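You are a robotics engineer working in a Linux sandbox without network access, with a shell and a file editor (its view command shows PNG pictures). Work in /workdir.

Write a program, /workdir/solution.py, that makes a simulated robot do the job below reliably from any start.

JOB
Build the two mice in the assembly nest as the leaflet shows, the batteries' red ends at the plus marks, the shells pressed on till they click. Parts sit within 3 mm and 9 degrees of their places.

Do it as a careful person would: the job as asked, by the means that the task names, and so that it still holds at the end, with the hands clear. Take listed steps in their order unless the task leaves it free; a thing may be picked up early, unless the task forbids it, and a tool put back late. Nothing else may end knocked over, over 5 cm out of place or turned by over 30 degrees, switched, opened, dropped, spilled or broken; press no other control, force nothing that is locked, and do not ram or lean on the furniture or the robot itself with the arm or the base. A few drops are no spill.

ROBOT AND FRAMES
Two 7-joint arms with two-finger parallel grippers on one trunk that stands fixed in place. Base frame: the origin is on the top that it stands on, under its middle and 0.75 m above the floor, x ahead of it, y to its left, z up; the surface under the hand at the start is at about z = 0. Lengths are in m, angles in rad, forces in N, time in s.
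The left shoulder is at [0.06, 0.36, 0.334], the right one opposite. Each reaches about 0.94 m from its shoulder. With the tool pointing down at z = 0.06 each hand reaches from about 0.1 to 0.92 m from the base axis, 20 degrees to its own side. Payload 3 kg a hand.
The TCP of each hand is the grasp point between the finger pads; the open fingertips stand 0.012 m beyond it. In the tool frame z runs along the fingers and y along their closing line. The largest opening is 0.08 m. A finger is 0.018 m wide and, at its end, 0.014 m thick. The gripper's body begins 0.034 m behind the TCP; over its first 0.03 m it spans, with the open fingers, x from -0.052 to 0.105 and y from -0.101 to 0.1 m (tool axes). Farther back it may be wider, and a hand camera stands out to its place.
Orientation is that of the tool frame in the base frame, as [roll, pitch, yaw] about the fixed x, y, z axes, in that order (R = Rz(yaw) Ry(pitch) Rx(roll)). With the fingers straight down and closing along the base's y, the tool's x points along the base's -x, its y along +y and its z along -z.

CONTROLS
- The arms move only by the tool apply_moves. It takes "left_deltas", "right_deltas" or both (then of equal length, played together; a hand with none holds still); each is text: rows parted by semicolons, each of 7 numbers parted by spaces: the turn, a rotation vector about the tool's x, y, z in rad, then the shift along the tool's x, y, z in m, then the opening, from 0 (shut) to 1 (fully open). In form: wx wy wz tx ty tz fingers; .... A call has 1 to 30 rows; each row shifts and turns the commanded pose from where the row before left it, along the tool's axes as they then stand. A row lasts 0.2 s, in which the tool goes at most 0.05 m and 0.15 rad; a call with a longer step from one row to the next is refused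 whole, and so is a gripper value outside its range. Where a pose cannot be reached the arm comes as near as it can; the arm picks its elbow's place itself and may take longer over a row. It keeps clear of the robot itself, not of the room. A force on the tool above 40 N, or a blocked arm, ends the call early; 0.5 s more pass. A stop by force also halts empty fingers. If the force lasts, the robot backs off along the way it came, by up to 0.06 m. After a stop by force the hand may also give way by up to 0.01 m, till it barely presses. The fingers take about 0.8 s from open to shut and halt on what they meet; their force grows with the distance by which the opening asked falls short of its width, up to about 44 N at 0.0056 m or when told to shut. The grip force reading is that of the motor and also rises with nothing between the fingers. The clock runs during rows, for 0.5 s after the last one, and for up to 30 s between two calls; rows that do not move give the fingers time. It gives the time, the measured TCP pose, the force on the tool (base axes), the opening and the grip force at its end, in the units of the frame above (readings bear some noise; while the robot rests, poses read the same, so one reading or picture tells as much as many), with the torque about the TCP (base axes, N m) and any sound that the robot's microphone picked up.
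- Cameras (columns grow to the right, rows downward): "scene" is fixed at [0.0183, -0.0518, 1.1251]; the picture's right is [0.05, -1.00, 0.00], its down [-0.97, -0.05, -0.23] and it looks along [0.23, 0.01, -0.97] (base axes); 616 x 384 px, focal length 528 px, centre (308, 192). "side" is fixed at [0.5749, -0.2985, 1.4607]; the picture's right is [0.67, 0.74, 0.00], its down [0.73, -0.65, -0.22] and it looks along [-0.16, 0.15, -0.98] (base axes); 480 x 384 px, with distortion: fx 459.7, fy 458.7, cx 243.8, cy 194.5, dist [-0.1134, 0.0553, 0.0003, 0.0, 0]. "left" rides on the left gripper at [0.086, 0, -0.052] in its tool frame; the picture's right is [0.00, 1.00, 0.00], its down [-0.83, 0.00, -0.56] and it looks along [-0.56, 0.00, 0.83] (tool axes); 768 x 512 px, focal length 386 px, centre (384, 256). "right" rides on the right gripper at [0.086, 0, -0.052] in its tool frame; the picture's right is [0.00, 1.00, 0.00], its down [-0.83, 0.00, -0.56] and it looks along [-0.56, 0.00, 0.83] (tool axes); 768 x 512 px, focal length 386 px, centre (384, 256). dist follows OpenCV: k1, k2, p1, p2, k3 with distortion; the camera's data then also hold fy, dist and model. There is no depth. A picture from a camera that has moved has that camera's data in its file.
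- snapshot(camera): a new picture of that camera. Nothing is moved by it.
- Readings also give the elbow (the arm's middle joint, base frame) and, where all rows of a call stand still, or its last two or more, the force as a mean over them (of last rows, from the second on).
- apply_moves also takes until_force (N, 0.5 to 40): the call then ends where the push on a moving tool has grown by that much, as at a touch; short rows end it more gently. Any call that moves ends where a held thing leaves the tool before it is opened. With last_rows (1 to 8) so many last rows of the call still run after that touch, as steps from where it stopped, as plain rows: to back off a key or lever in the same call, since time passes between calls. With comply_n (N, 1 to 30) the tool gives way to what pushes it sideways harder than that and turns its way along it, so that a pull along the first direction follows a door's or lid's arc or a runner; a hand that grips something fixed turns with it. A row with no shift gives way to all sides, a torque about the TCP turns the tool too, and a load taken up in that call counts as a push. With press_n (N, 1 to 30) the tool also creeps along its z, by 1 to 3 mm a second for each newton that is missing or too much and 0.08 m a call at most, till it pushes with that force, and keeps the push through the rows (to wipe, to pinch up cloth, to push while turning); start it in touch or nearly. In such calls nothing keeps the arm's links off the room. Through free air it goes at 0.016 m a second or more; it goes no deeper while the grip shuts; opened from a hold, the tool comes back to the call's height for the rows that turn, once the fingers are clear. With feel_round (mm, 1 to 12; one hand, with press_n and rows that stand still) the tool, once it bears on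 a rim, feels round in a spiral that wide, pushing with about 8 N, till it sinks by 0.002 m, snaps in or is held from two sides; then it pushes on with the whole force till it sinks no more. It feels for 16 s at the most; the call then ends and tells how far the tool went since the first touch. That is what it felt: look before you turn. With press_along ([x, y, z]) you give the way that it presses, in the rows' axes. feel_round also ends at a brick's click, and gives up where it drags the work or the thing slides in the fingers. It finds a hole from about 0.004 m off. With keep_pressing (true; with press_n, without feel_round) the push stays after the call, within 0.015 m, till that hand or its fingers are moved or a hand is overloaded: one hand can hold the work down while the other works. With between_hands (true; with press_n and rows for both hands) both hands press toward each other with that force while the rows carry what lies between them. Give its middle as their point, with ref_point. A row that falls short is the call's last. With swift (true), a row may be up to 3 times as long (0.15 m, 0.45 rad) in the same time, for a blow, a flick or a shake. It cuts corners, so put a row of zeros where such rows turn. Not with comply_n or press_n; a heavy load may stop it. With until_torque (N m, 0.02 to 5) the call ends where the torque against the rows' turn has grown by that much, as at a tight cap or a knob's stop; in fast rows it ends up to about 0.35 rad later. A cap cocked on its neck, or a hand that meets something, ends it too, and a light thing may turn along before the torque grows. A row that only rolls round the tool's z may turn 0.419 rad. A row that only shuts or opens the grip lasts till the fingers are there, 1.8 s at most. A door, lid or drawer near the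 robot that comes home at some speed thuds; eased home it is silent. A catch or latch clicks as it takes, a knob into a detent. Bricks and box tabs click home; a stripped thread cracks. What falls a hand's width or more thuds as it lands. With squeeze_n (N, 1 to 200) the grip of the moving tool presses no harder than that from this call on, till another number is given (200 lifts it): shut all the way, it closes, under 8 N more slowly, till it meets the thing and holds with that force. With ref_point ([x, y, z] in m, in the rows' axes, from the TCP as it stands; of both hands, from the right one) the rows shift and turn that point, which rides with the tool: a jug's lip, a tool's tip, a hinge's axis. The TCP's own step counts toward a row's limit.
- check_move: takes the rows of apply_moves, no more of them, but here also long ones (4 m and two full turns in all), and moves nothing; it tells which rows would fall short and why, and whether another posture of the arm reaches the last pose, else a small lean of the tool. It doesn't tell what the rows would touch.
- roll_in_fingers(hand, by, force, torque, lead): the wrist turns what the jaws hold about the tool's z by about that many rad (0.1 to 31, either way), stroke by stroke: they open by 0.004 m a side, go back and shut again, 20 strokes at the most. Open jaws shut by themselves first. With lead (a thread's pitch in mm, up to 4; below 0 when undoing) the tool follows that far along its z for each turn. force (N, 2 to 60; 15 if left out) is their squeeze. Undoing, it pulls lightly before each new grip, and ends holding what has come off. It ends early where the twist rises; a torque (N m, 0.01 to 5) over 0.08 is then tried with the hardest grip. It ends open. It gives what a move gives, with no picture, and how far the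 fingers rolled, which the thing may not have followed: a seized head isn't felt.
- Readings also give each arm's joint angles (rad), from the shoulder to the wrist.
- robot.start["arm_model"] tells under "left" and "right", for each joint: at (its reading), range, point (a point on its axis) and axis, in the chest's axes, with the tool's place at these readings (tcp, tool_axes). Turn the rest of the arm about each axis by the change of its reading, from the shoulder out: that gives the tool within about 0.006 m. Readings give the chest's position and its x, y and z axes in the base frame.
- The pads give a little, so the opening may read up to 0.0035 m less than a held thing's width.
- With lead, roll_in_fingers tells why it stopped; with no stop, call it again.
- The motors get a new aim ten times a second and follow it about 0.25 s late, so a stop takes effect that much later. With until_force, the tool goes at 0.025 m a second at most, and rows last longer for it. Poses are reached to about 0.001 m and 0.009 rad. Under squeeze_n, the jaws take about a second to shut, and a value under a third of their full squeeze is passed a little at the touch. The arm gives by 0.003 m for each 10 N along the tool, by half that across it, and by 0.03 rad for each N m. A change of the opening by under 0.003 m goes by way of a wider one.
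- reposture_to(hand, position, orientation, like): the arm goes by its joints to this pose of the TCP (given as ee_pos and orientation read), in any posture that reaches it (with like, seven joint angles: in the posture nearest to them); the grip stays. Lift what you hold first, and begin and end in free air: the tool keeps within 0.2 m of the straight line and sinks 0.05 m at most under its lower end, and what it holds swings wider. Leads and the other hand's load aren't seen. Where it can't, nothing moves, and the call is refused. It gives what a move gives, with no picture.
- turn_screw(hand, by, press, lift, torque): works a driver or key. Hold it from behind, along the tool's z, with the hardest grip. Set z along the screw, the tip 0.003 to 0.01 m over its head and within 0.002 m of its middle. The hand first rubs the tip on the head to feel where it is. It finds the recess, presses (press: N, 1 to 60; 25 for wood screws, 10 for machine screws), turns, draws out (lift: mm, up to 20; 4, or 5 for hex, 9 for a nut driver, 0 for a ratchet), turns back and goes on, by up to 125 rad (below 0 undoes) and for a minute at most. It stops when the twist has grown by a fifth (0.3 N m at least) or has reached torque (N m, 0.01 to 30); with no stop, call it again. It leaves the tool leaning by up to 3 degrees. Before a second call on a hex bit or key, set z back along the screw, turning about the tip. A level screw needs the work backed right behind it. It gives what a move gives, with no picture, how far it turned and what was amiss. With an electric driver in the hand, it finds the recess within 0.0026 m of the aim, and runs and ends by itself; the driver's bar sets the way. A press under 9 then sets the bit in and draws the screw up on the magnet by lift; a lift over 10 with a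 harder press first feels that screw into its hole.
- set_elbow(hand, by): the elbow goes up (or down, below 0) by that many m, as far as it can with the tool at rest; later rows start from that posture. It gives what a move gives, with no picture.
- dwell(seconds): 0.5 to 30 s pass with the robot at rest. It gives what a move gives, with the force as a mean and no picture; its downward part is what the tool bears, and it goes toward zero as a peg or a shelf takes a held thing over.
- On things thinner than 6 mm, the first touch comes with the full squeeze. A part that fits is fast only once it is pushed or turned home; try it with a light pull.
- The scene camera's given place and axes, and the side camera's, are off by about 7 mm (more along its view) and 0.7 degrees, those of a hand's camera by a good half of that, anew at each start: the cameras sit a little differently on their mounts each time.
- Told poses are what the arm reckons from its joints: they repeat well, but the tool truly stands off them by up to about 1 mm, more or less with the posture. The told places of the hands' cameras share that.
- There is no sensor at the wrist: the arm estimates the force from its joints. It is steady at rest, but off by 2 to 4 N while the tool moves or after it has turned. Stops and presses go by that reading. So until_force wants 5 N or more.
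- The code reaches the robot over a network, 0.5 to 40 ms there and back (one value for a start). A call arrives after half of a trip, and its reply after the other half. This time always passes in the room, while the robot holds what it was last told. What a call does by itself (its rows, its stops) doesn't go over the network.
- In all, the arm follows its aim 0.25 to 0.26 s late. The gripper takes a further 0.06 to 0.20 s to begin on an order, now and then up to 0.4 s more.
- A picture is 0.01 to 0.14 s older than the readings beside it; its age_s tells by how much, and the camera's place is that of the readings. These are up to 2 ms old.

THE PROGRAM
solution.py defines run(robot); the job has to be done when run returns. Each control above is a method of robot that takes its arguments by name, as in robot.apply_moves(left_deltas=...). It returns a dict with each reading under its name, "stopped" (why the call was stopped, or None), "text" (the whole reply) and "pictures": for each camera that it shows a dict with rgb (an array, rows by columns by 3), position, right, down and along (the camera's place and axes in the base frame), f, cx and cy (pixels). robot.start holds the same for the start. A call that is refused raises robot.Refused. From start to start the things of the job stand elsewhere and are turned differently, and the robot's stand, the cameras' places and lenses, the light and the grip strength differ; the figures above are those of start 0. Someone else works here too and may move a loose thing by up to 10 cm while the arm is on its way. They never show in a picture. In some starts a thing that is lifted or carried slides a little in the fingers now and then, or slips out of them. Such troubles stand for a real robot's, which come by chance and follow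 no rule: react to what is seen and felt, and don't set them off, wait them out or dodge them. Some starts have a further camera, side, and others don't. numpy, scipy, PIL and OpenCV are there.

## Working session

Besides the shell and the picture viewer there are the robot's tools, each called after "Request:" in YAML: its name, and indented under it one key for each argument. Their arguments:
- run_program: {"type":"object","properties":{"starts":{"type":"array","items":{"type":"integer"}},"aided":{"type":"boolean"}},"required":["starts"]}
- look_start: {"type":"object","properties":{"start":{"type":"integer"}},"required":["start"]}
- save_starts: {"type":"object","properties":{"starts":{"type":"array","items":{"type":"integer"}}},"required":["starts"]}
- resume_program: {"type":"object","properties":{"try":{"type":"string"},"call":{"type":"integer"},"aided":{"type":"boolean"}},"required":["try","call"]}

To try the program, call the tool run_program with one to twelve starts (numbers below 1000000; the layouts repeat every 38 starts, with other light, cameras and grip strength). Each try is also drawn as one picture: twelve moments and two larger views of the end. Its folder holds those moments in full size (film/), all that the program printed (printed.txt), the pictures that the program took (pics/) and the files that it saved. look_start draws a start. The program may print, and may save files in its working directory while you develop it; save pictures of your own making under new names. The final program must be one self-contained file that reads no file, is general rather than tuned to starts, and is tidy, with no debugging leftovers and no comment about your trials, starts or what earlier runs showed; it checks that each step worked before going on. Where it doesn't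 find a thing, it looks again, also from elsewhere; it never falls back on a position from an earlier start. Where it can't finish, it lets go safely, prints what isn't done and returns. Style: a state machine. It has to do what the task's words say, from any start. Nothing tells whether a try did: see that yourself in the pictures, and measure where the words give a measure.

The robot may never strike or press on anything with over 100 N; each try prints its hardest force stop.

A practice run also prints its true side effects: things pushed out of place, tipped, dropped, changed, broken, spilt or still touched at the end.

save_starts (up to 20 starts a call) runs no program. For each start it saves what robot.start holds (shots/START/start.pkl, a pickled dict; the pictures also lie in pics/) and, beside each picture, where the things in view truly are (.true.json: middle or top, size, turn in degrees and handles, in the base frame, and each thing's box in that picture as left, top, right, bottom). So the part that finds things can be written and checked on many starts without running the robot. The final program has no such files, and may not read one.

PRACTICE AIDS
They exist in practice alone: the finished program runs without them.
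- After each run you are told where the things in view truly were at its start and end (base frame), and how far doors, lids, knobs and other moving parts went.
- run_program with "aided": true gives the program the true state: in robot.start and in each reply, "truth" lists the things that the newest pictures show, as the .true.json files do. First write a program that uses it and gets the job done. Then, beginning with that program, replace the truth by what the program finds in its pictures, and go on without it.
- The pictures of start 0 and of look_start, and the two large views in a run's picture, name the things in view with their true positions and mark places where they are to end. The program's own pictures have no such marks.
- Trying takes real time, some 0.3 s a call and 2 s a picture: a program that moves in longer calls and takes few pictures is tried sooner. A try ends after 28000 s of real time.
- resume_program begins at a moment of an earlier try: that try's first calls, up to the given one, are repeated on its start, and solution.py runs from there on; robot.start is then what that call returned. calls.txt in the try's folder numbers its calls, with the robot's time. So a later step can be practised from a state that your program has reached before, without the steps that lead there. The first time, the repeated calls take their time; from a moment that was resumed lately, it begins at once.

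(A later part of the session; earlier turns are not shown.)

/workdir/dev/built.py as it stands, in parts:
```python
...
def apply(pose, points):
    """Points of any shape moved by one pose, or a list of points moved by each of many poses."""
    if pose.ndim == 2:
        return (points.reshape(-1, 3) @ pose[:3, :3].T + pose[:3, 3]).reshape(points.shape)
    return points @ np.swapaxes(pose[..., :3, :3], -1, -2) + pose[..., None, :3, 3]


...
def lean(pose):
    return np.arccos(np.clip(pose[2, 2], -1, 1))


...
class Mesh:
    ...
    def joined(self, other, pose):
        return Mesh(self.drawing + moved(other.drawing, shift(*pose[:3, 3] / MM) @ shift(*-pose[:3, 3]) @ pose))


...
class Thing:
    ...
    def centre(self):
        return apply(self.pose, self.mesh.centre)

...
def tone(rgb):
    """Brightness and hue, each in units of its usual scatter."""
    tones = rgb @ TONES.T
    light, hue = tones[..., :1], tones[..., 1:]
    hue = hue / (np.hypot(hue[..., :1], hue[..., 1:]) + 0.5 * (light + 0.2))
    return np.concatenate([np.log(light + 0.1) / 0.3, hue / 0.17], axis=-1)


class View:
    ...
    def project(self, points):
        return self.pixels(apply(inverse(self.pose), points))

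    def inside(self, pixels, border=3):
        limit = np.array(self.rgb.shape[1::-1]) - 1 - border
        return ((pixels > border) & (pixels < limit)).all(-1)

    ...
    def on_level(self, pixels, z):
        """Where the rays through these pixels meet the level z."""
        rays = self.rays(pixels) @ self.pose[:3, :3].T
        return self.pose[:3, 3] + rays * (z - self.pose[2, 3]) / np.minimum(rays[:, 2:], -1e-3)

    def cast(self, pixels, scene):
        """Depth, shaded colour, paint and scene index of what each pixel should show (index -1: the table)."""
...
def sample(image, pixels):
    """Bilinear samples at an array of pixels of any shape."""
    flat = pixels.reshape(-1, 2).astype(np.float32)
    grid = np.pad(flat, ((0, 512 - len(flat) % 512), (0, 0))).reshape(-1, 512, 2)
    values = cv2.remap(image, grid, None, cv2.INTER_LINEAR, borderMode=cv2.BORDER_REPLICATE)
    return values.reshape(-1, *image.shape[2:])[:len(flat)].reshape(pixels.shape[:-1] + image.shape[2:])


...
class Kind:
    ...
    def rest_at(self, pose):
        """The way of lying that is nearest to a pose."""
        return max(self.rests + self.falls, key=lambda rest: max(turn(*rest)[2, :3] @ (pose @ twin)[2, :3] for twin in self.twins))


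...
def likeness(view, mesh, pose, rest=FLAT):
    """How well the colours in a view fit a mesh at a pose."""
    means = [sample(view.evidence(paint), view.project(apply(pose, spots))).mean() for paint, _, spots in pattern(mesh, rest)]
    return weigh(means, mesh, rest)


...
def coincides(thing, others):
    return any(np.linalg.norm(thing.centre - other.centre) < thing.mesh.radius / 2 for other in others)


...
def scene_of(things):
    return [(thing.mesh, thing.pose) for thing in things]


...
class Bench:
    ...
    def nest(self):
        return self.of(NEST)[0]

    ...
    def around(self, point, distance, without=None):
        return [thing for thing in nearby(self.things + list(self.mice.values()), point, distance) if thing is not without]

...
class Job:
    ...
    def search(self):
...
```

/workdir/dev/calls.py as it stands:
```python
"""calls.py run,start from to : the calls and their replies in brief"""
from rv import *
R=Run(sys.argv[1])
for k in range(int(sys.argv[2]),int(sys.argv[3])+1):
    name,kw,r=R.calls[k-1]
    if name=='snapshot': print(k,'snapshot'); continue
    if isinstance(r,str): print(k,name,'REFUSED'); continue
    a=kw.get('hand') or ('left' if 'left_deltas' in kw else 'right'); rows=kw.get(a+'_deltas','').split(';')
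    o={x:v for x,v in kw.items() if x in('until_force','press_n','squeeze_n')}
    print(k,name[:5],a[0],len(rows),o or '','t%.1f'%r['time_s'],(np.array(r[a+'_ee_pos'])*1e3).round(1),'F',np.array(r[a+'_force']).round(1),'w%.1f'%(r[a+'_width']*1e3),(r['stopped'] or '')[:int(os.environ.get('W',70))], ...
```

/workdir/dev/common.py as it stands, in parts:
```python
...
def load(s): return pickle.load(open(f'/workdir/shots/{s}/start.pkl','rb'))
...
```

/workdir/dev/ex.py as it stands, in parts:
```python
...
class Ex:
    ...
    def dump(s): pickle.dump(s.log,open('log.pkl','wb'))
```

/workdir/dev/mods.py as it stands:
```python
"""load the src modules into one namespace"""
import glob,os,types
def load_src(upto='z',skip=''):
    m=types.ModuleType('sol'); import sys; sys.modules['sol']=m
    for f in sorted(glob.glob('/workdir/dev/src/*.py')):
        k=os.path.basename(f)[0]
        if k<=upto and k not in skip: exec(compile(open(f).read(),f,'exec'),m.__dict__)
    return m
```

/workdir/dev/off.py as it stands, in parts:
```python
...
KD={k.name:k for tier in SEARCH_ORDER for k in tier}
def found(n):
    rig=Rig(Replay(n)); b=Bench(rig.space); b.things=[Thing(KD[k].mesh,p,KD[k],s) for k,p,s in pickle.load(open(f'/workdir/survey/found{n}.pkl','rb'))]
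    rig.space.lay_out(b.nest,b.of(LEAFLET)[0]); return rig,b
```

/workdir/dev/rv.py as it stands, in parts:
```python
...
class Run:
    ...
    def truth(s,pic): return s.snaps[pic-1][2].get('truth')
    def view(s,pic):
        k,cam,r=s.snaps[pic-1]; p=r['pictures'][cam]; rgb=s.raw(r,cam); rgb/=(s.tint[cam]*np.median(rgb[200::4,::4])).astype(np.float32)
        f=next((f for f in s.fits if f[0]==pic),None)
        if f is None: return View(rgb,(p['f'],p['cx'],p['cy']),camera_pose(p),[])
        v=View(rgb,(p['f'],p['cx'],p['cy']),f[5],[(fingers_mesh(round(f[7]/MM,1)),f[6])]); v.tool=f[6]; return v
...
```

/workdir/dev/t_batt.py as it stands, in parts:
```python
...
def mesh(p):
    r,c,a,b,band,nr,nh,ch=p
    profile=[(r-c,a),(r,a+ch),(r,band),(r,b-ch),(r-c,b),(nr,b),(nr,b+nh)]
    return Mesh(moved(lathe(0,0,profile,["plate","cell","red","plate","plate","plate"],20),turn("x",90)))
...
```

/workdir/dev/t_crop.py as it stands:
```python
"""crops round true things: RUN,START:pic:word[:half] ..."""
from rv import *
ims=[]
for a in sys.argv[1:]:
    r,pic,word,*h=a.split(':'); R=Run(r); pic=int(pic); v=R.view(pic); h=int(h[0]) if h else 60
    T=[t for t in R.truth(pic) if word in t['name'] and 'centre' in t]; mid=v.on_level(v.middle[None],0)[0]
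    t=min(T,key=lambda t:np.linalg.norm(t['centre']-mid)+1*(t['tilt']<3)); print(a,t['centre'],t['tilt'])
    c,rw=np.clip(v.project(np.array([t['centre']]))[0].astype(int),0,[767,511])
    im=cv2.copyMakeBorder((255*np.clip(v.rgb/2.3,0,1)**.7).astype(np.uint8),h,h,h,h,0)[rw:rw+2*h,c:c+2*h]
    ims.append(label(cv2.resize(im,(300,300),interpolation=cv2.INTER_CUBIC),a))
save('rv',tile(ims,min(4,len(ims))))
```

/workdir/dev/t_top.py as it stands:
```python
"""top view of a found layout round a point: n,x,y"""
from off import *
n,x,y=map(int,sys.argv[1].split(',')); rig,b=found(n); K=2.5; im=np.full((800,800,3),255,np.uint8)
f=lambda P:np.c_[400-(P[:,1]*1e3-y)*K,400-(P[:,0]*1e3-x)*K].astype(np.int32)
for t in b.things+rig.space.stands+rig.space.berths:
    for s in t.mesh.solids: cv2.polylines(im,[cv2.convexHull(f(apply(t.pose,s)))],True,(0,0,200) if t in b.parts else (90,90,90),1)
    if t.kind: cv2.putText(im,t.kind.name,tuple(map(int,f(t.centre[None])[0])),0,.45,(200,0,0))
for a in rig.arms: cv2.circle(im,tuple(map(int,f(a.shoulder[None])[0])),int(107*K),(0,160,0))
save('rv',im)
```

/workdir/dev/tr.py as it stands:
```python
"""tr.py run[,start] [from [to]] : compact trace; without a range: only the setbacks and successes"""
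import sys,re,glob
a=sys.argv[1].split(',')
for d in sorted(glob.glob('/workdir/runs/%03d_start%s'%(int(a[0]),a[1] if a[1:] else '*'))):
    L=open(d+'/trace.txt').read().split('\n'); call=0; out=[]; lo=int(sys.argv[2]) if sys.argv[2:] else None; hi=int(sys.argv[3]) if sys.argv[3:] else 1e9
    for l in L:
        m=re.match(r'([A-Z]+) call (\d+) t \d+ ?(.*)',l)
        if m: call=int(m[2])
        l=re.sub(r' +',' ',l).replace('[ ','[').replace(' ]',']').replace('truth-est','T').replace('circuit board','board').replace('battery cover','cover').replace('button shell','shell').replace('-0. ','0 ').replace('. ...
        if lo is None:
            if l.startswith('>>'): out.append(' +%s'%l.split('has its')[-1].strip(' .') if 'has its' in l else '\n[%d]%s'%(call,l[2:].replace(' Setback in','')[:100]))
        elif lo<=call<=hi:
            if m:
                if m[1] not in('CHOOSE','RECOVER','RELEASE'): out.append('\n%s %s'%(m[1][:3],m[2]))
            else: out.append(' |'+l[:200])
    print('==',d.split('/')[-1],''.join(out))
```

```bash
cd /workdir/dev; Q=1 W=100 python calls.py 28,30 336 368 | cut -c1-200; python t_top.py 30,60,240; cp ../v/rv.png ../v/top.png; python rv.py 28,30 69 80 83 
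```

```text
336 repos l 1  t580.5 [242.4 123.  255.8] F [-1.3 -0.3 -2.7] w79.9   [ 0.6  -0.3   0.4   2.55 -0.06  1.45 -0.05]
337 repos l 1  t582.8 [437.9 281.  443.2] F [ 0.2 -1.1 -2.6] w79.9   [ 0.11 -0.43  0.11  2.19 -0.03  1.56  0.03]
338 repos l 1  t584.0 [399.9 359.9 600.2] F [ 0.7 -0.4 -0.8] w79.9   [ 0.   -0.58 -0.    1.94  0.    1.78 -0.  ]
339 apply r 3 {'squeeze_n': 200} t585.7 [ 400.1 -360.2  600.3] F [-1.1  1.2  1.5] w31.1   [-0.   -0.58  0.    1.94  0.    1.78 -0.  ]
340 repos r 1  t587.7 [427.2  98.5 345.7] F [-2.2 -2.1  1.7] w31.1   [ 0.49  0.01  0.34  2.09  0.4   0.86 -0.73]
341 reposture_to REFUSED
342 apply r 23  t592.3 [ 86.9 239.9 114.7] F [-4.2 -2.8  0.8] w31.1   [ 0.82  0.56  0.73  2.28  0.56 -0.02 -1.23]
343 apply r 3 {'squeeze_n': 200} t594.0 [ 87.  239.9 114.7] F [-3.9 -2.7  0.3] w79.7   [ 0.82  0.56  0.73  2.28  0.56 -0.02 -1.23]
344 repos r 1  t613.4 [449.7  64.4 344.4] F [-2.1 -1.3 -0.2] w79.7   [ 0.44 -0.01  0.34  2.11  0.28  0.88 -0.61]
345 repos r 1  t615.5 [ 399.2 -359.9  599.5] F [-0.4  1.6  0.5] w79.7   [ 0.01 -0.58 -0.    1.94 -0.    1.79  0.  ]
346 repos l 1  t617.1 [436.7 168.8 430.9] F [-1.6 -1.1 -0.5] w79.9   [ 0.13 -0.44  0.26  2.24  0.18  1.35  0.27]
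347 repos l 1  t618.6 [266.9 196.2 189.9] F [ 1.   1.4 -2.1] w79.9   [ 0.22 -0.12  0.63  2.62 -0.2   1.42  0.01]
348 repos l 1  t620.0 [ 79.6 168.3  86.3] F [-1.4 -1.2  0.7] w79.9   [ 0.2   0.24  1.02  2.79 -0.    1.1   0.26]
349 snapshot
350 repos l 1  t625.0 [216.  181.7 130.9] F [-2.   0.3 -1.2] w79.9   [ 0.3   0.11  0.69  2.64 -0.26  1.35 -0.03]
351 repos l 1  t626.5 [398.2 164.5 367.6] F [ 0.4  1.9 -1.3] w79.9   [ 0.22 -0.34  0.35  2.28 -0.07  1.47  0.27]
352 repos l 1  t628.5 [400.7 359.3 599.4] F [-0.6 -0.9 -1. ] w79.9   [ 0.   -0.58  0.    1.94 -0.    1.79  0.  ]
353 apply r 3 {'squeeze_n': 200} t630.3 [ 399.3 -359.6  599.1] F [-0.6  1.6  2.3] w27.2   [ 0.01 -0.59 -0.    1.94  0.    1.79  0.  ]
354 repos r 1  t632.8 [ 376.1 -315.2  564.3] F [ 0.3  2.3 -0.3] w27.2   [ 0.35 -0.44 -0.16  1.87 -0.02  2.08  0.5 ]
355 repos r 1  t634.3 [ 346.1 -273.   549.8] F [1.1 2.8 0.9] w27.2   [ 0.79 -0.29 -0.39  1.79 -0.06  2.37  1.04]
356 repos r 1  t636.1 [ 493.9 -339.3  375. ] F [-2.1  0.5  3.2] w27.2   [ 0.67 -0.18 -0.27  2.24 -0.79  1.59  1.16]
357 repos r 1  t637.8 [ 482.1 -271.9  186.7] F [-2.1 -1.6  2.7] w27.2   [ 0.65 -0.1  -0.25  2.7  -1.54  0.81  1.3 ]
358 repos r 1  t639.2 [381.1  58.9 147.2] F [-2.9 -4.   1.4] w27.2   [ 1.02  0.2  -0.07  2.4  -1.65  0.46  1.56]
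359 repos r 1  t640.5 [ 46.5 231.2  96.4] F [-2.2 -4.   0.2] w27.2   [ 1.3   0.5   0.17  2.12 -1.8   0.12  1.83]
360 apply r 4 {'until_force': 10} t642.6 [ 45.8 231.7  69.2] F [-0.1  1.7  1.1] w27.2   [ 1.28  0.57  0.2   2.07 -1.93  0.15  1.95]
361 snapshot
362 apply r 5 {'until_force': 10} t644.7 [ 46.8 231.7  51.7] F [-0.8  0.2 -0.8] w27.2   [ 1.19  0.63  0.31  2.06 -1.98  0.22  1.97]
363 apply r 9 {'until_force': 7} t647.0 [ 46.6 232.1  23.7] F [-0.3  1.3  2. ] w27.2   [ 1.01  0.74  0.5   2.04 -2.06  0.35  1.95]
364 apply r 3 {'squeeze_n': 4} t649.6 [ 46.6 232.1  23.7] F [-0.4  0.8  1.8] w0.0   [ 1.01  0.74  0.5   2.04 -2.06  0.35  1.95]
365 apply r 3 {'squeeze_n': 200} t651.1 [ 46.6 232.1  23.6] F [-0.3  1.4  2. ] w28.1   [ 1.01  0.74  0.5   2.04 -2.06  0.35  1.95]
366 apply r 5  t652.6 [ 47.1 231.4  84. ] F [1.1 0.3 1.3] w28.1   [ 0.99  0.58  0.51  2.12 -1.86  0.29  1.8 ]
367 apply r 3 {'squeeze_n': 200} t654.2 [ 47.1 231.4  83.8] F [1.1 1.  1.3] w79.9   [ 0.99  0.58  0.51  2.12 -1.86  0.29  1.8 ]
368 repos r 1  t673.9 [444.8  47.3 144.4] F [-1.4 -1.7  3.9] w79.9   [ 0.81  0.3   0.1   2.28 -1.52  0.68  0.85]
```

View /workdir/v/rv.png

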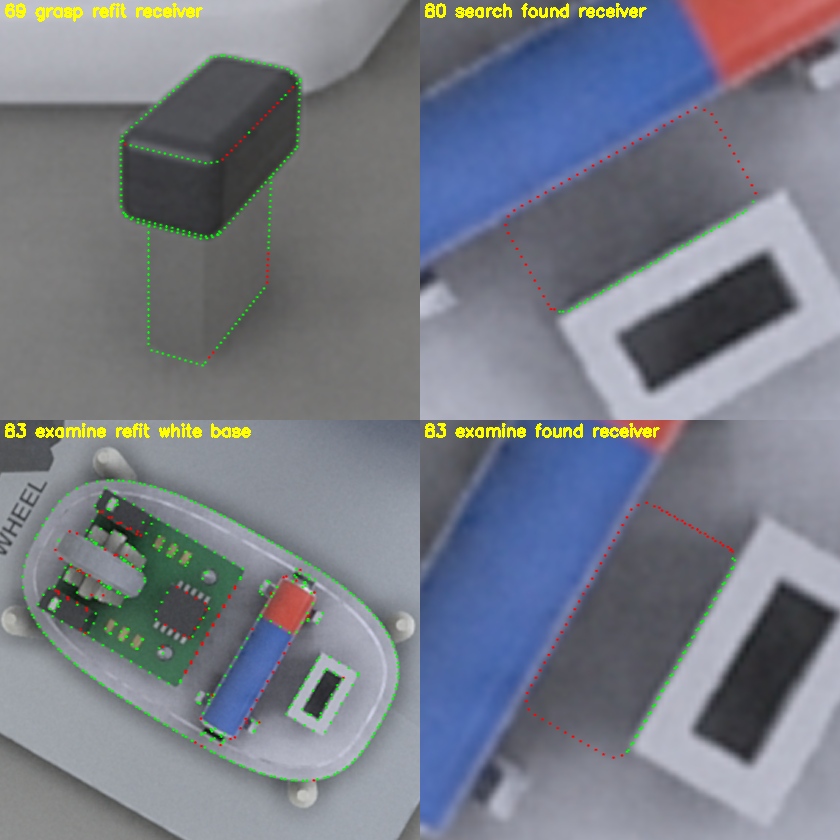

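View /workdir/v/top.png

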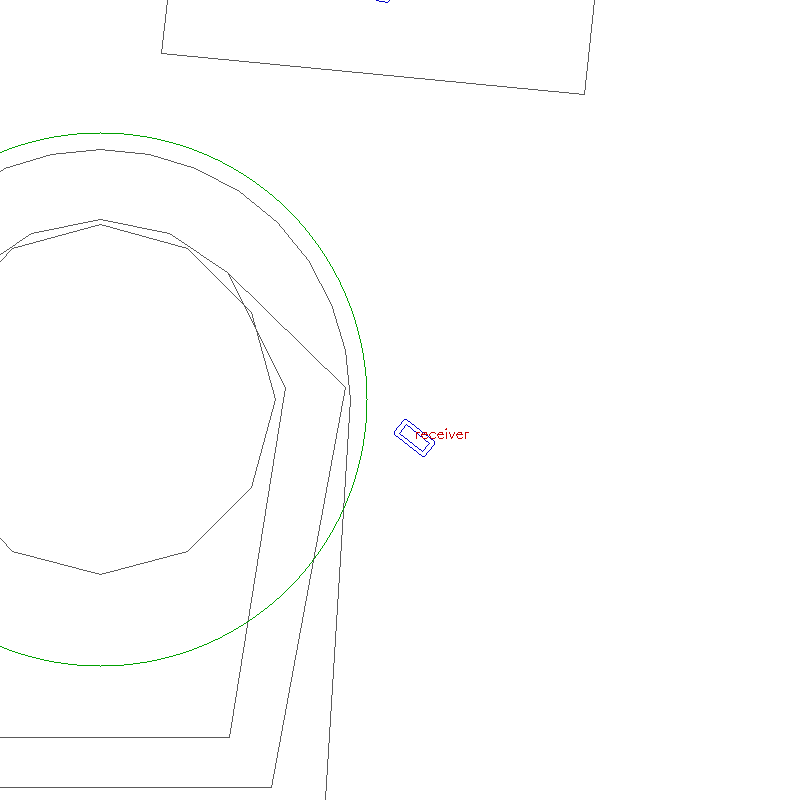

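```bash
cd /workdir/dev
cat off.py t_wheel0.py dbg.py; ls ../runs | tr '\n' ' '
```

```text
"""offline access to surveys"""
import mods,pickle,os,cv2,time,sys,numpy as np
S=mods.load_src(os.environ.get('UPTO','z')); globals().update({k:v for k,v in S.__dict__.items() if not k.startswith('__')})
from common import tile,label,load,survey,save
from dbg import d6,draw,TN,bind
bind(S)
np.set_printoptions(suppress=True,linewidth=200,precision=2)
class Replay:
    Refused=KeyError
    def __init__(s,n): s.start,s.log=survey(n); s.k=0
    def snapshot(s,camera): s.k+=1; return s.log[s.k-1]
NOM=np.eye(4); NOM[:3,:3]=Rotation.from_matrix(np.array([[0,-.828,-.5607],[1,0,0],[0,-.5607,.828]])).as_matrix(); NOM[:3,3]=[.086,0,-.052]
def truths(n):
    st,log=survey(n); T={}
    for r in [st]+log:
        for t in r['truth']:
            if 'centre' in t: T[(t['name'],tuple(t['centre']))]=t
    return list(T.values())
def prep(n):
    rb=Replay(n); rig=Rig(rb); V=[]
    for a in rig.arms: a.mount=NOM
    for r in rb.log:
        (k,p),=r['pictures'].items(); a=rig.arms[k=='right']; a.pose=camera_pose(p)@inverse(NOM); a.width=.08
        was=a.sighted; V.append(rig.look(a))
        if not a.sighted: print('CAL failed',n,k)
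    return rig,V
KD={k.name:k for tier in SEARCH_ORDER for k in tier}
def found(n):
    rig=Rig(Replay(n)); b=Bench(rig.space); b.things=[Thing(KD[k].mesh,p,KD[k],s) for k,p,s in pickle.load(open(f'/workdir/survey/found{n}.pkl','rb'))]
    rig.space.lay_out(b.nest,b.of(LEAFLET)[0]); return rig,b
"""collect pictures with a fallen thing in view: /workdir/cases/fall_<word>.pkl"""
from rv import *
import re
def cases(runs,word,name):
    out=[]
    for r in runs:
        R=Run(r); L=open(R.dir+'/trace.txt').read()
        if 'LET FALL '+word not in L: continue
        L=L.split('LET FALL '+word)[1]
        for pic in [int(x) for x in re.findall(r'found.* pic (\d+)',L)]:
            v=R.view(pic); T=[t for t in R.truth(pic) if t['name']==name and t['centre'][2]<.0245]
            if T and v.inside(v.project(np.array([T[0]['centre']])),20)[0]: out.append((r,pic,R,T[0]))
    return out
if __name__=='__main__':
    ims=[]
    for r,pic,R,t in cases(['27,380','27,381','27,382','27,383'],'wheel','scroll wheel'):
        v=R.view(pic); c=np.array(t['centre']); d=np.linalg.norm(v.pose[:3,3]-c)
        if v.covered(v.fingers)[tuple(v.project(c[None])[0].astype(int)[::-1])]: continue
        s=Search([v],[],[]); rest=FLAT if c[2]>.009 else ('x',55)
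        best=max((s.settle(WHEEL,shift(*c)@turn('z',y)@turn(*rest)) for y in range(0,360,30)),key=lambda t:t.score)
        print(r,pic,'d %.0f'%(d*1e3),'%.2f'%best.score,'like %.2f'%likeness(v,WHEEL.mesh,best.pose,rest),((best.centre-c)*1e3).round(1))
import numpy as np,cv2
def bind(m):
    global S; S=m
TN={'leaflet':'leaflet','holder':'parts holder','circuit board':'circuit board','wheel':'scroll wheel','white base':'white mouse base','blue base':'blue mouse base','battery':'red-tipped battery','receiver':'small receiver'}
TN.update({f'{c} {k}':f'{c} {k}' for c in('white','blue') for k in('button shell','battery cover')})
def d6(a,b):
    s=S.step_of(S.inverse(a)@b); return np.r_[s[:3]*1e3,np.degrees(s[3:])]
def draw(view,items,size=420,half=None,gamma=.7):
    es=[S.Edges(view,m,p,o+view.fingers,2) for m,p,o in items]; px=np.vstack([e.pixels for e in es]+[view.project(S.apply(items[0][1],items[0][0].points))])
    lo,hi=px.min(0),px.max(0); c=(lo+hi)/2; half=half or (hi-lo).max()/2+14; s=size/2/half
    M=np.array([[-s,0,(c[0]+half)*s],[0,-s,(c[1]+half)*s]])
    im=cv2.warpAffine(view.rgb,M,(size,size),flags=cv2.INTER_CUBIC); im=(255*np.clip(im/2.3,0,1)**gamma).astype(np.uint8)
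    for e,(m,p,o) in zip(es,items):
        if len(e.points):
            w=S.nearest_edges(e.offsets,e.strength,np.zeros(len(e.points)),2.)[1]
            for q,k in zip(e.pixels@M[:,:2].T+M[:,2],w): cv2.circle(im,tuple((q*16).astype(int)),10,(0,255,0) if k>.3 else (255,0,0),-1,cv2.LINE_AA,4)
    return im
003_start0 004_start0 005_start14 005_start33 005_start7 006_start0 007_start0 008_start0 009_start0 010_start0 011_start0 012_start0 013_start0 014_start0 015_start1 015_start10 015_start11 015_start12 015_start2 015_start3 015_start4 015_start5 015_start6 015_start7 015_start8 015_start9 016_start13 016_start14 016_start15 016_start16 016_start17 016_start18 016_start19 016_start20 016_start21 016_start22 016_start23 016_start24 017_start25 017_start26 017_start27 017_start28 017_start29 017_start30 017_start31 017_start32 017_start33 017_start34 017_start35 017_start36 018_start37 019_start0 020_start0 021_start0 021_start1 021_start2 021_start3 022_start0 022_start7 023_start0 024_start10 025_start1 025_start2 025_start3 025_start9 026_start10 026_start17 026_start20 026_start21 026_start28 026_start32 026_start33 026_start34 027_start17 027_start20 027_start21 027_start28 027_start380 027_start381 027_start382 027_start383 028_start24 028_start30 028_start33 028_start380 028_start381 028_start386 028_start387 028_start9 
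```

```bash
cd /workdir/dev; cat > bat.py <<'E'
"""bench_at(R,n,pic): the bench roughly as the program knew it when it took a picture"""
from rv import *
import re
def built_at(R,pic):
    out=[]
    for l in open(R.dir+'/trace.txt'):
        m=re.search(r'pic (\d+)',l)
        if m and int(m[1])>=pic: break
        m=re.match(r'>> The (\w+) mouse has its (.*)\.',l)
        if m: out.append((m[1],KD[m[2]]))
    return out
def bench_at(R,n,pic):
    rig,b=found(n%38)
    for f in R.fits:
        if f[2]=='nest' and f[0]<=pic: b.nest.pose=f[4]
    T=[t for i in range(pic) for t in R.truth(i+1) or []]
    for c,k in built_at(R,pic):
        if c in b.mice: b.mice[c].mesh=b.mice[c].mesh.joined(k.mesh,k.seat)
        else: b.mice[c]=Thing(k.mesh,b.nest.pose@k.seat,k)
        b.built.append(Thing(k.mesh,b.mice[c].pose@k.seat,k))
    for c,m in b.mice.items():
        for f in R.fits:
            if f[0]<=pic and f[2]==m.kind.name and f[3] is not None: m.pose=f[4]
    now=[t for t in R.truth(pic) if 'centre' in t]
    b.things=[t for t in b.things if not t.kind.grips or any(u['name']==TN[t.kind.name] and np.linalg.norm(u['centre']-t.centre)<.006 for u in now)]
    return rig,b
def nearest_truth(R,pic,thing):
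    c=[u for u in R.truth(pic) or [] if u['name']==TN.get(thing.kind.name) and 'centre' in u]
    return min(c,key=lambda u:np.linalg.norm(u['centre']-thing.centre),default=None)
E
cat > t_ver.py <<'E'
from bat import *
out=[]
for r in sys.argv[1:]:
    R=Run(r); n=int(r.split(',')[1]); cache={}
    for f in R.fits:
        k=KD[f[2]]
        if f[1]!='examine found' or not k.grips: continue
        pic=f[0]
        if cache.get('pic')!=pic: cache=dict(pic=pic,v=R.view(pic),b=bench_at(R,n,pic)[1])
        v,b=cache['v'],cache['b']; t=Thing(k.mesh,f[4],k); d=np.linalg.norm(v.pose[:3,3]-t.centre)
        mid=v.on_level(v.middle[None],0)[0]
        if np.linalg.norm(mid[:2]-t.centre[:2])>.05: continue
        others=[o for o in b.around(t.centre,k.mesh.radius) if not(o.kind is k and coincides(o,[t]))]
        e=fit(k.mesh,t.pose,[v],scene_of(others),(.1,)*6,(2,))[1]; lk=likeness(v,k.mesh,t.pose,k.rest_at(t.pose))
        u=nearest_truth(R,pic,t); err=np.linalg.norm(u['centre']-t.centre)*1e3 if u else 999
        out.append((k.name.split()[-1],r,pic,round(e,2),round(float(lk),2),round(err,1),u and u['tilt'],round(lean(t.pose)/DEG),round(d*1e3),round(t.centre[2]*1e3),k.name))
pickle.dump(out,open('/tmp/ver_%s.pkl'%sys.argv[1],'wb'))
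E
cat both.sh; export OMP_NUM_THREADS=1; (python t_ver.py 25,1 25,2 25,3 25,9 26,10 26,17 26,20 26,21 26,28 26,32 26,33 26,34 27,17 27,20 & python t_ver.py 27,21 27,28 27,380 27,381 27,382 27,383 28,24 28,30 28,33 28,380 28,381 28,386 28,387 28,9; wait); python - <<'E'
import pickle,glob,numpy as np
O=sum((pickle.load(open(f,'rb')) for f in glob.glob('/tmp/ver_*.pkl')),[])
for k in ('base','board','wheel','battery','receiver','shell','cover'):
    A=[o for o in O if o[0]==k]; good=[o for o in A if o[5]<3.5]; bad=[o for o in A if o[5]>=3.5]
    print(k,len(good),'edge',np.percentile([o[3] for o in good],[0,5,25,50]).round(2),'like',np.percentile([o[4] for o in good],[0,5,25,50]).round(2))
    print('   low',[(o[1],o[2],o[3],o[4]) for o in sorted(good,key=lambda o:o[3])[:3]])
    print('   bad',' '.join('%s:%d e%.2f l%.2f err%.0f z%d;'%(o[1],o[2],o[3],o[4],o[5],o[9]) for o in sorted(bad,key=lambda o:-o[3])[:12]))
E
```

```text
#!/bin/bash
# usage: both.sh script args... : runs halves in parallel
export OMP_NUM_THREADS=1 OPENBLAS_NUM_THREADS=1; s=$1; shift; A=("$@"); h=$(( (${#A[@]}+1)/2 ))
python $s "${A[@]:0:$h}" > /tmp/a.txt 2>&1 & python $s "${A[@]:$h}" > /tmp/b.txt 2>&1; wait; cat /tmp/a.txt /tmp/b.txt
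base 85 edge [0.35 0.66 0.8  0.83] like [0.4  0.47 0.54 0.58]
   low [('27,381', 8, np.float64(0.35), 0.62), ('27,380', 31, np.float64(0.58), 0.5), ('27,380', 29, np.float64(0.59), 0.5)]
   bad 
board 92 edge [0.55 0.65 0.76 0.79] like [0.52 0.58 0.6  0.63]
   low [('25,2', 25, np.float64(0.55), 0.6), ('27,21', 8, np.float64(0.6), 0.63), ('26,21', 8, np.float64(0.61), 0.63)]
   bad 28,387:56 e0.18 l0.54 err16 z22; 28,387:30 e0.17 l0.53 err16 z22; 28,387:35 e0.16 l0.52 err8 z15;
wheel 54 edge [0.71 0.73 0.8  0.83] like [0.16 0.19 0.3  0.32]
   low [('28,386', 65, np.float64(0.71), 0.18), ('28,24', 28, np.float64(0.72), 0.33), ('28,386', 110, np.float64(0.72), 0.16)]
   bad 28,381:58 e0.76 l0.33 err4 z23; 28,386:70 e0.57 l0.32 err164 z13; 27,382:59 e0.39 l0.23 err275 z26; 27,380:87 e0.35 l0.29 err31 z25; 27,381:101 e0.32 l0.34 err106 z21; 27,381:124 e0.31 l0.32 err121 z20; 28,386:69 e0.00 l0.38 err138 z12;
battery 74 edge [0.64 0.68 0.76 0.8 ] like [0.68 0.79 0.81 0.82]
   low [('26,28', 8, np.float64(0.64), 0.81), ('28,33', 8, np.float64(0.66), 0.81), ('28,386', 12, np.float64(0.66), 0.81)]
   bad 26,20:62 e0.29 l0.43 err130 z38; 26,20:92 e0.29 l0.44 err130 z37; 26,20:98 e0.28 l0.37 err136 z27; 26,20:69 e0.25 l0.48 err471 z5; 26,20:76 e0.25 l0.48 err470 z5; 26,20:90 e0.23 l0.38 err131 z37; 26,20:71 e0.19 l0.42 err480 z5; 26,20:104 e0.02 l0.27 err102 z12; 26,20:105 e0.02 l0.26 err101 z12;
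receiver 84 edge [0.5  0.63 0.76 0.8 ] like [0.37 0.51 0.59 0.8 ]
   low [('28,9', 72, np.float64(0.5), 0.78), ('28,381', 111, np.float64(0.56), 0.38), ('27,21', 60, np.float64(0.59), 0.81)]
   bad 25,9:85 e0.72 l0.79 err7 z9; 28,30:81 e0.72 l0.56 err112 z40; 25,9:75 e0.70 l0.78 err7 z9; 25,9:77 e0.70 l0.78 err7 z9; 25,9:83 e0.70 l0.78 err7 z9; 25,9:89 e0.67 l0.78 err7 z9; 25,9:81 e0.66 l0.78 err7 z9; 25,9:79 e0.65 l0.76 err7 z9; 25,9:91 e0.65 l0.80 err7 z9; 28,30:83 e0.64 l0.68 err113 z35; 25,9:97 e0.63 l0.80 err7 z9; 25,9:95 e0.62 l0.80 err7 z9;
shell 52 edge [0.44 0.53 0.66 0.86] like [0.21 0.42 0.64 0.69]
   low [('26,17', 80, np.float64(0.44), 0.68), ('26,17', 84, np.float64(0.49), 0.69), ('25,1', 76, np.float64(0.51), 0.79)]
   bad 26,17:104 e0.38 l0.50 err901 z15; 26,17:125 e0.35 l0.52 err900 z15; 26,17:124 e0.32 l0.47 err867 z15; 26,17:102 e0.18 l0.53 err854 z15; 26,17:110 e0.18 l0.40 err910 z10; 26,17:122 e0.18 l0.55 err854 z15; 26,17:113 e0.17 l0.47 err924 z15; 26,17:91 e0.16 l0.50 err351 z40; 26,17:123 e0.16 l0.55 err854 z15; 26,17:126 e0.09 l0.59 err850 z15; 26,17:107 e0.08 l0.58 err854 z15;
cover 62 edge [0.54 0.75 0.8  0.84] like [0.36 0.38 0.64 0.83]
   low [('28,380', 148, np.float64(0.54), 0.38), ('28,380', 160, np.float64(0.54), 0.37), ('28,380', 204, np.float64(0.55), 0.38)]
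   bad 28,380:175 e0.34 l0.59 err555 z15; 28,380:177 e0.32 l0.55 err598 z15; 28,380:179 e0.30 l0.53 err548 z15; 28,380:181 e0.23 l0.50 err592 z15; 28,380:187 e0.19 l0.46 err611 z15; 28,380:150 e0.18 l0.54 err68 z65; 28,380:162 e0.18 l0.60 err71 z69; 28,380:206 e0.17 l0.57 err74 z64;
```

```bash
cd /workdir/dev; cat > t_clash.py <<'E'
from bat import *
def clash(view,mesh,pose,others):
    spots=view.project(apply(pose,mesh.points))
    pixels=np.stack(np.meshgrid(*np.linspace(spots.min(0),spots.max(0),24).T),-1).reshape(-1,2)
    pixels=pixels[view.inside(pixels)]
    _,own,_,owner=view.cast(pixels,[(mesh,pose)]+others+view.fingers)
    bare=view.cast(pixels,others+view.fingers)[1]
    seen,own,bare=(tone(c[owner==0]) for c in (sample(view.rgb,pixels),own,bare))
    N=lambda a:np.linalg.norm(a,axis=1)
    telling=N(own-bare)>2.5
    return (N(seen-bare)<0.7*N(seen-own))[telling].sum()/(telling.sum()+10),telling.sum()
for r in sys.argv[1:]:
    R=Run(r); n=int(r.split(',')[1]); cache={}; out=[]
    for f in R.fits:
        k=KD[f[2]]
        if f[1] not in('examine found','check refit') or not k.grips or f[3] is not None: continue
        pic=f[0]
        if cache.get('pic')!=pic: cache=dict(pic=pic,v=R.view(pic),b=bench_at(R,n,pic)[1])
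        v,b=cache['v'],cache['b']; t=Thing(k.mesh,f[4],k)
        mid=v.on_level(v.middle[None],0)[0]
        if f[1][0]=='e' and np.linalg.norm(mid[:2]-t.centre[:2])>.05: continue
        others=[o for o in b.around(t.centre,k.mesh.radius) if not(o.kind is k and coincides(o,[t]))]
        u=nearest_truth(R,pic,t); err=np.linalg.norm(u['centre']-t.centre)*1e3 if u else 999
        c,m=clash(v,k.mesh,t.pose,scene_of(others)); e=fit(k.mesh,t.pose,[v],scene_of(others),(.1,)*6,(2,))[1]
        out.append((k.name.split()[-1],f[1][0],r,pic,round(float(c),2),int(m),round(float(e),2),round(err)))
    pickle.dump(out,open('/tmp/cl_%s.pkl'%r,'wb'))
E
./both.sh t_clash.py 26,17 26,20 27,21 27,380 27,381 27,382 28,24 28,30 28,380 28,381 28,386 28,9; python - <<'E'
import pickle,glob,numpy as np
O=sum((pickle.load(open(f,'rb')) for f in glob.glob('/tmp/cl_*.pkl')),[])
for k in ('base','board','wheel','battery','receiver','shell','cover'):
  for tag in 'ec':
    A=[o for o in O if o[0]==k and o[1]==tag]; good=[o for o in A if o[7]<3.5]; bad=[o for o in A if o[7]>=3.5]
    if good: print(k,tag,len(good),'clash',np.percentile([o[4] for o in good],[50,90,100]).round(2),'edge',np.percentile([o[6] for o in good],[0,10,50]).round(2),'bad',' '.join('%s:%d c%.2f/%d e%.2f err%d;'%o[2:] for o in sorted(bad,key=lambda o:-o[6])[:5]))
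E
```

```text
base e 41 clash [0.01 0.16 0.56] edge [0.35 0.7  0.82] bad 
base c 24 clash [0.01 0.03 0.07] edge [0.46 0.52 0.58] bad 
board e 43 clash [0.04 0.07 0.13] edge [0.6  0.7  0.79] bad 
board c 24 clash [0.   0.01 0.01] edge [0.59 0.6  0.65] bad 
wheel e 31 clash [0.07 0.16 0.18] edge [0.71 0.73 0.82] bad 28,381:58 c0.09/81 e0.76 err4; 28,386:70 c0.00/0 e0.57 err164; 27,382:59 c0.00/0 e0.39 err275; 27,380:87 c0.00/0 e0.35 err31; 27,381:101 c0.00/0 e0.32 err106;
wheel c 18 clash [0.   0.   0.02] edge [0.43 0.49 0.56] bad 
battery e 31 clash [0.   0.01 0.01] edge [0.66 0.75 0.8 ] bad 26,20:62 c0.80/54 e0.29 err129; 26,20:92 c0.80/54 e0.29 err130; 26,20:98 c0.71/31 e0.28 err136; 26,20:69 c0.26/174 e0.25 err471; 26,20:76 c0.25/175 e0.25 err470;
battery c 17 clash [0.01 0.04 0.07] edge [0.42 0.43 0.47] bad 
receiver e 47 clash [0.   0.17 0.3 ] edge [0.5  0.64 0.8 ] bad 28,30:81 c0.02/273 e0.72 err112; 28,30:83 c0.01/271 e0.64 err113; 28,30:90 c0.00/228 e0.55 err11; 28,381:128 c0.00/0 e0.54 err100; 28,30:100 c0.00/0 e0.50 err145;
receiver c 14 clash [0.   0.07 0.15] edge [0.   0.38 0.66] bad 
shell e 26 clash [0.   0.   0.02] edge [0.44 0.58 0.88] bad 26,17:104 c0.27/301 e0.38 err901; 26,17:125 c0.27/303 e0.35 err900; 26,17:124 c0.27/300 e0.32 err867; 26,17:102 c0.30/306 e0.18 err854; 26,17:110 c0.32/397 e0.18 err910;
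shell c 3 clash [0.06 0.1  0.11] edge [0.48 0.51 0.61] bad 
cover e 23 clash [0. 0. 0.] edge [0.54 0.59 0.86] bad 28,380:175 c0.33/335 e0.34 err555; 28,380:177 c0.30/326 e0.32 err598; 28,380:179 c0.34/336 e0.30 err548; 28,380:181 c0.37/341 e0.23 err592; 28,380:187 c0.35/439 e0.19 err611;
```

```bash
cd /workdir/dev; python tr.py 28,381 | cut -c1-150 | head -12; grep -n "pic 6[5-9]" ../runs/028_start381/trace.txt | cut -c1-150; sed -i 's/^for r in sys.argv\[1:\]:/for r in sys.argv[1:] if __name__=="__main__" else []:/' t_clash.py; python - <<'E'
from t_clash import *
R=Run('28,381')
for pic in (66,67,68,69):
    v=R.view(pic); b=bench_at(R,381,pic)[1]
    for f in R.fits:
        if f[0]==pic and f[2]=='wheel':
            t=Thing(WHEEL.mesh,f[4],WHEEL); others=[o for o in b.around(t.centre,.02) if o.kind is not WHEEL]
            print(pic,f[1],t.centre*1e3,clash(v,t.mesh,t.pose,scene_of(others)),fit(t.mesh,t.pose,[v],scene_of(others),(.1,)*6,(2,))[1])
E
python rv.py 28,381 68:wheel 58:wheel; 
```

```text
== 028_start381  +blue base
[74] GRASP: the white base doesn't show where it lay
[97] ALIGN: TEST drop of the white base +white base +board
[219] ALIGN: TEST drop of the board +board
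[262] ALIGN: TEST drop of the wheel +wheel
[335] ALIGN: TEST drop of the wheel +wheel +battery
[400] ALIGN: TEST drop of the battery +battery
[436] ALIGN: TEST drop of the receiver +receiver
[539] ALIGN: TEST drop of the receiver
[545] EXAMINE: what seemed to be a receiver doesn't look like one from close by
[549] EXAMINE: what seemed to be a receiver doesn't look like one from close by
[553] EXAMINE: what seemed to be a receiver doesn't look like one from close by
235:   grip [-0.  0.  0.] [-0.   0.1  0.1] moved 0.1 score 0.61 w 5.8 pic 65 truth-est [0.5 0.  0.5] tilt 9/0
243:   found wheel 1.19; receiver 1.48 pic 66
246:   refit white base [ 0.3  0.5  1.   0.1  0.2 -0.3] 0.51 pic 67 truth-est [-0.8 -0.4 -6.7] tilt 0/0
247:   found wheel 1.23; receiver 1.49 pic 67
252:   found holder 1.33; wheel 0.90 pic 68
256:   found battery 1.56 pic 69
66 search found [374.36 222.89   7.94] (np.float64(0.0), np.int64(0)) 0.8035650822165923
67 examine found [374.53 223.     7.88] (np.float64(0.0), np.int64(0)) 0.8244541138419572
68 examine found [395.06 147.15  46.03] (np.float64(0.0), np.int64(3)) 0.6974256239696032
```

View /workdir/v/rv.png

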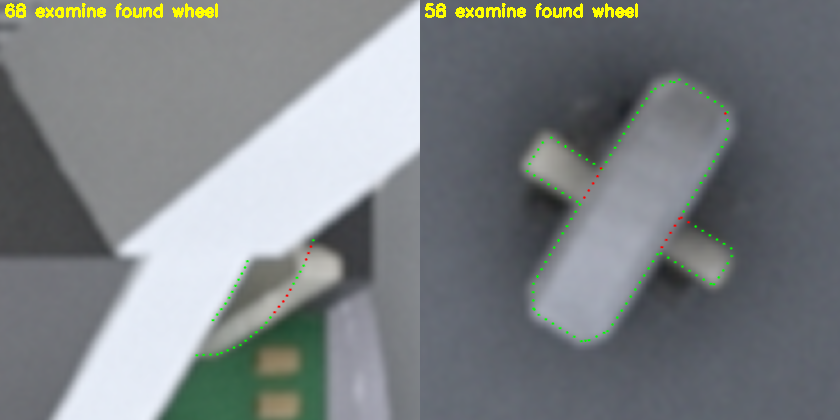

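```bash
cd /workdir/dev; python - <<'E'
import glob,re,numpy as np,collections
D=collections.defaultdict(list)
for f in sorted(glob.glob('../runs/02[5-8]*/trace.txt')):
    st=''
    for l in open(f):
        m=re.match(r'([A-Z]+) call',l)
        if m: st=m[1]
        m=re.match(r'   refit (.*?) \[.*?\] ([\d.]+) pic (\d+) truth-est \[(.*?)\]',l)
        if m and st=='GRASP': D[m[1].split()[-1]].append((float(m[2]),round(np.linalg.norm(np.array(m[4].split(),float))),f[9:-10].replace('_start',','),int(m[3])))
for k,A in D.items():
    g=sorted(a for a in A if a[1]<3.5); print(k,len(g),np.percentile([a[0] for a in g],[5,25,50]).round(2),[(a[0],a[2],a[3]) for a in g[:4]],'BAD',sorted((a for a in A if a[1]>=3.5),reverse=True)[:5])
E
```

```text
board 82 [0.61 0.71 0.76] [(0.57, '27,381', 40), (0.57, '28,381', 38), (0.59, '26,32', 9), (0.61, '25,1', 34)] BAD [(0.0, 75, '27,20', 24)]
base 82 [0.6  0.65 0.7 ] [(0.47, '27,380', 30), (0.47, '27,380', 32), (0.53, '26,10', 14), (0.59, '27,21', 18)] BAD [(0.02, 68, '28,381', 18), (0.02, 55, '26,28', 51), (0.0, 88, '28,380', 18)]
wheel 54 [0.6  0.77 0.81] [(0.45, '28,386', 66), (0.51, '28,386', 111), (0.55, '28,381', 55), (0.62, '28,380', 63)] BAD [(0.76, 4, '28,381', 59)]
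battery 62 [0.7  0.8  0.82] [(0.6, '26,28', 9), (0.62, '27,28', 9), (0.63, '26,17', 9), (0.7, '26,33', 9)] BAD [(0.38, 136, '26,20', 99), (0.27, 468, '26,20', 77), (0.13, 131, '26,20', 93), (0.06, 130, '26,20', 91), (0.01, 129, '26,20', 102)]
receiver 64 [0.71 0.84 0.89] [(0.58, '25,2', 56), (0.66, '25,9', 104), (0.69, '28,381', 93), (0.7, '28,9', 64)] BAD [(0.46, 5, '25,9', 80), (0.39, 5, '25,9', 82), (0.36, 113, '28,30', 84), (0.33, 6, '25,9', 86), (0.3, 5, '25,9', 98)]
shell 44 [0.46 0.53 0.7 ] [(0.4, '25,1', 77), (0.44, '28,24', 70), (0.46, '27,17', 82), (0.46, '28,9', 79)] BAD [(0.0, 78, '26,17', 67)]
cover 50 [0.48 0.56 0.63] [(0.3, '25,1', 96), (0.47, '26,10', 53), (0.48, '27,17', 92), (0.48, '28,9', 59)] BAD []
```

```bash
cd /workdir/dev; python t_crop.py 28,387:29:board:70 28,387:30:board:70 28,387:35:board:70 28,381:104:receiver:40 28,381:105:receiver:40 28,381:113:receiver:40 28,30:70:receiver:40 28,380:148:blue\ battery:110; python - <<'E'
from rv import *
R=Run('28,387')
print([t for t in R.truth(30) if 'board' in t['name']])
E
```

```text
28,387:29:board:70 [0.344, -0.227, 0.007] 163
28,387:30:board:70 [0.344, -0.227, 0.007] 163
28,387:35:board:70 [0.344, -0.227, 0.007] 163
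28,381:104:receiver:40 [0.271, 0.085, 0.004] 90
28,381:105:receiver:40 [0.271, 0.085, 0.004] 90
28,381:113:receiver:40 [0.271, 0.085, 0.004] 90
28,30:70:receiver:40 [0.036, 0.198, 0.009] 180
28,380:148:blue battery:110 [0.352, -0.065, 0.029] 127
[{'name': 'circuit board', 'centre': [0.344, -0.227, 0.007], 'size': [0.036, 0.041, 0.017], 'yaw': -120.0, 'tilt': 163, 'foot_top_z': [-0.007, 0.022]}, {'name': 'circuit board', 'centre': [0.226, -0.628, 0.016], 'size': [0.036, 0.041, 0.017], 'yaw': -162.0, 'tilt': 19, 'foot_top_z': [0.0, 0.031]}]
```

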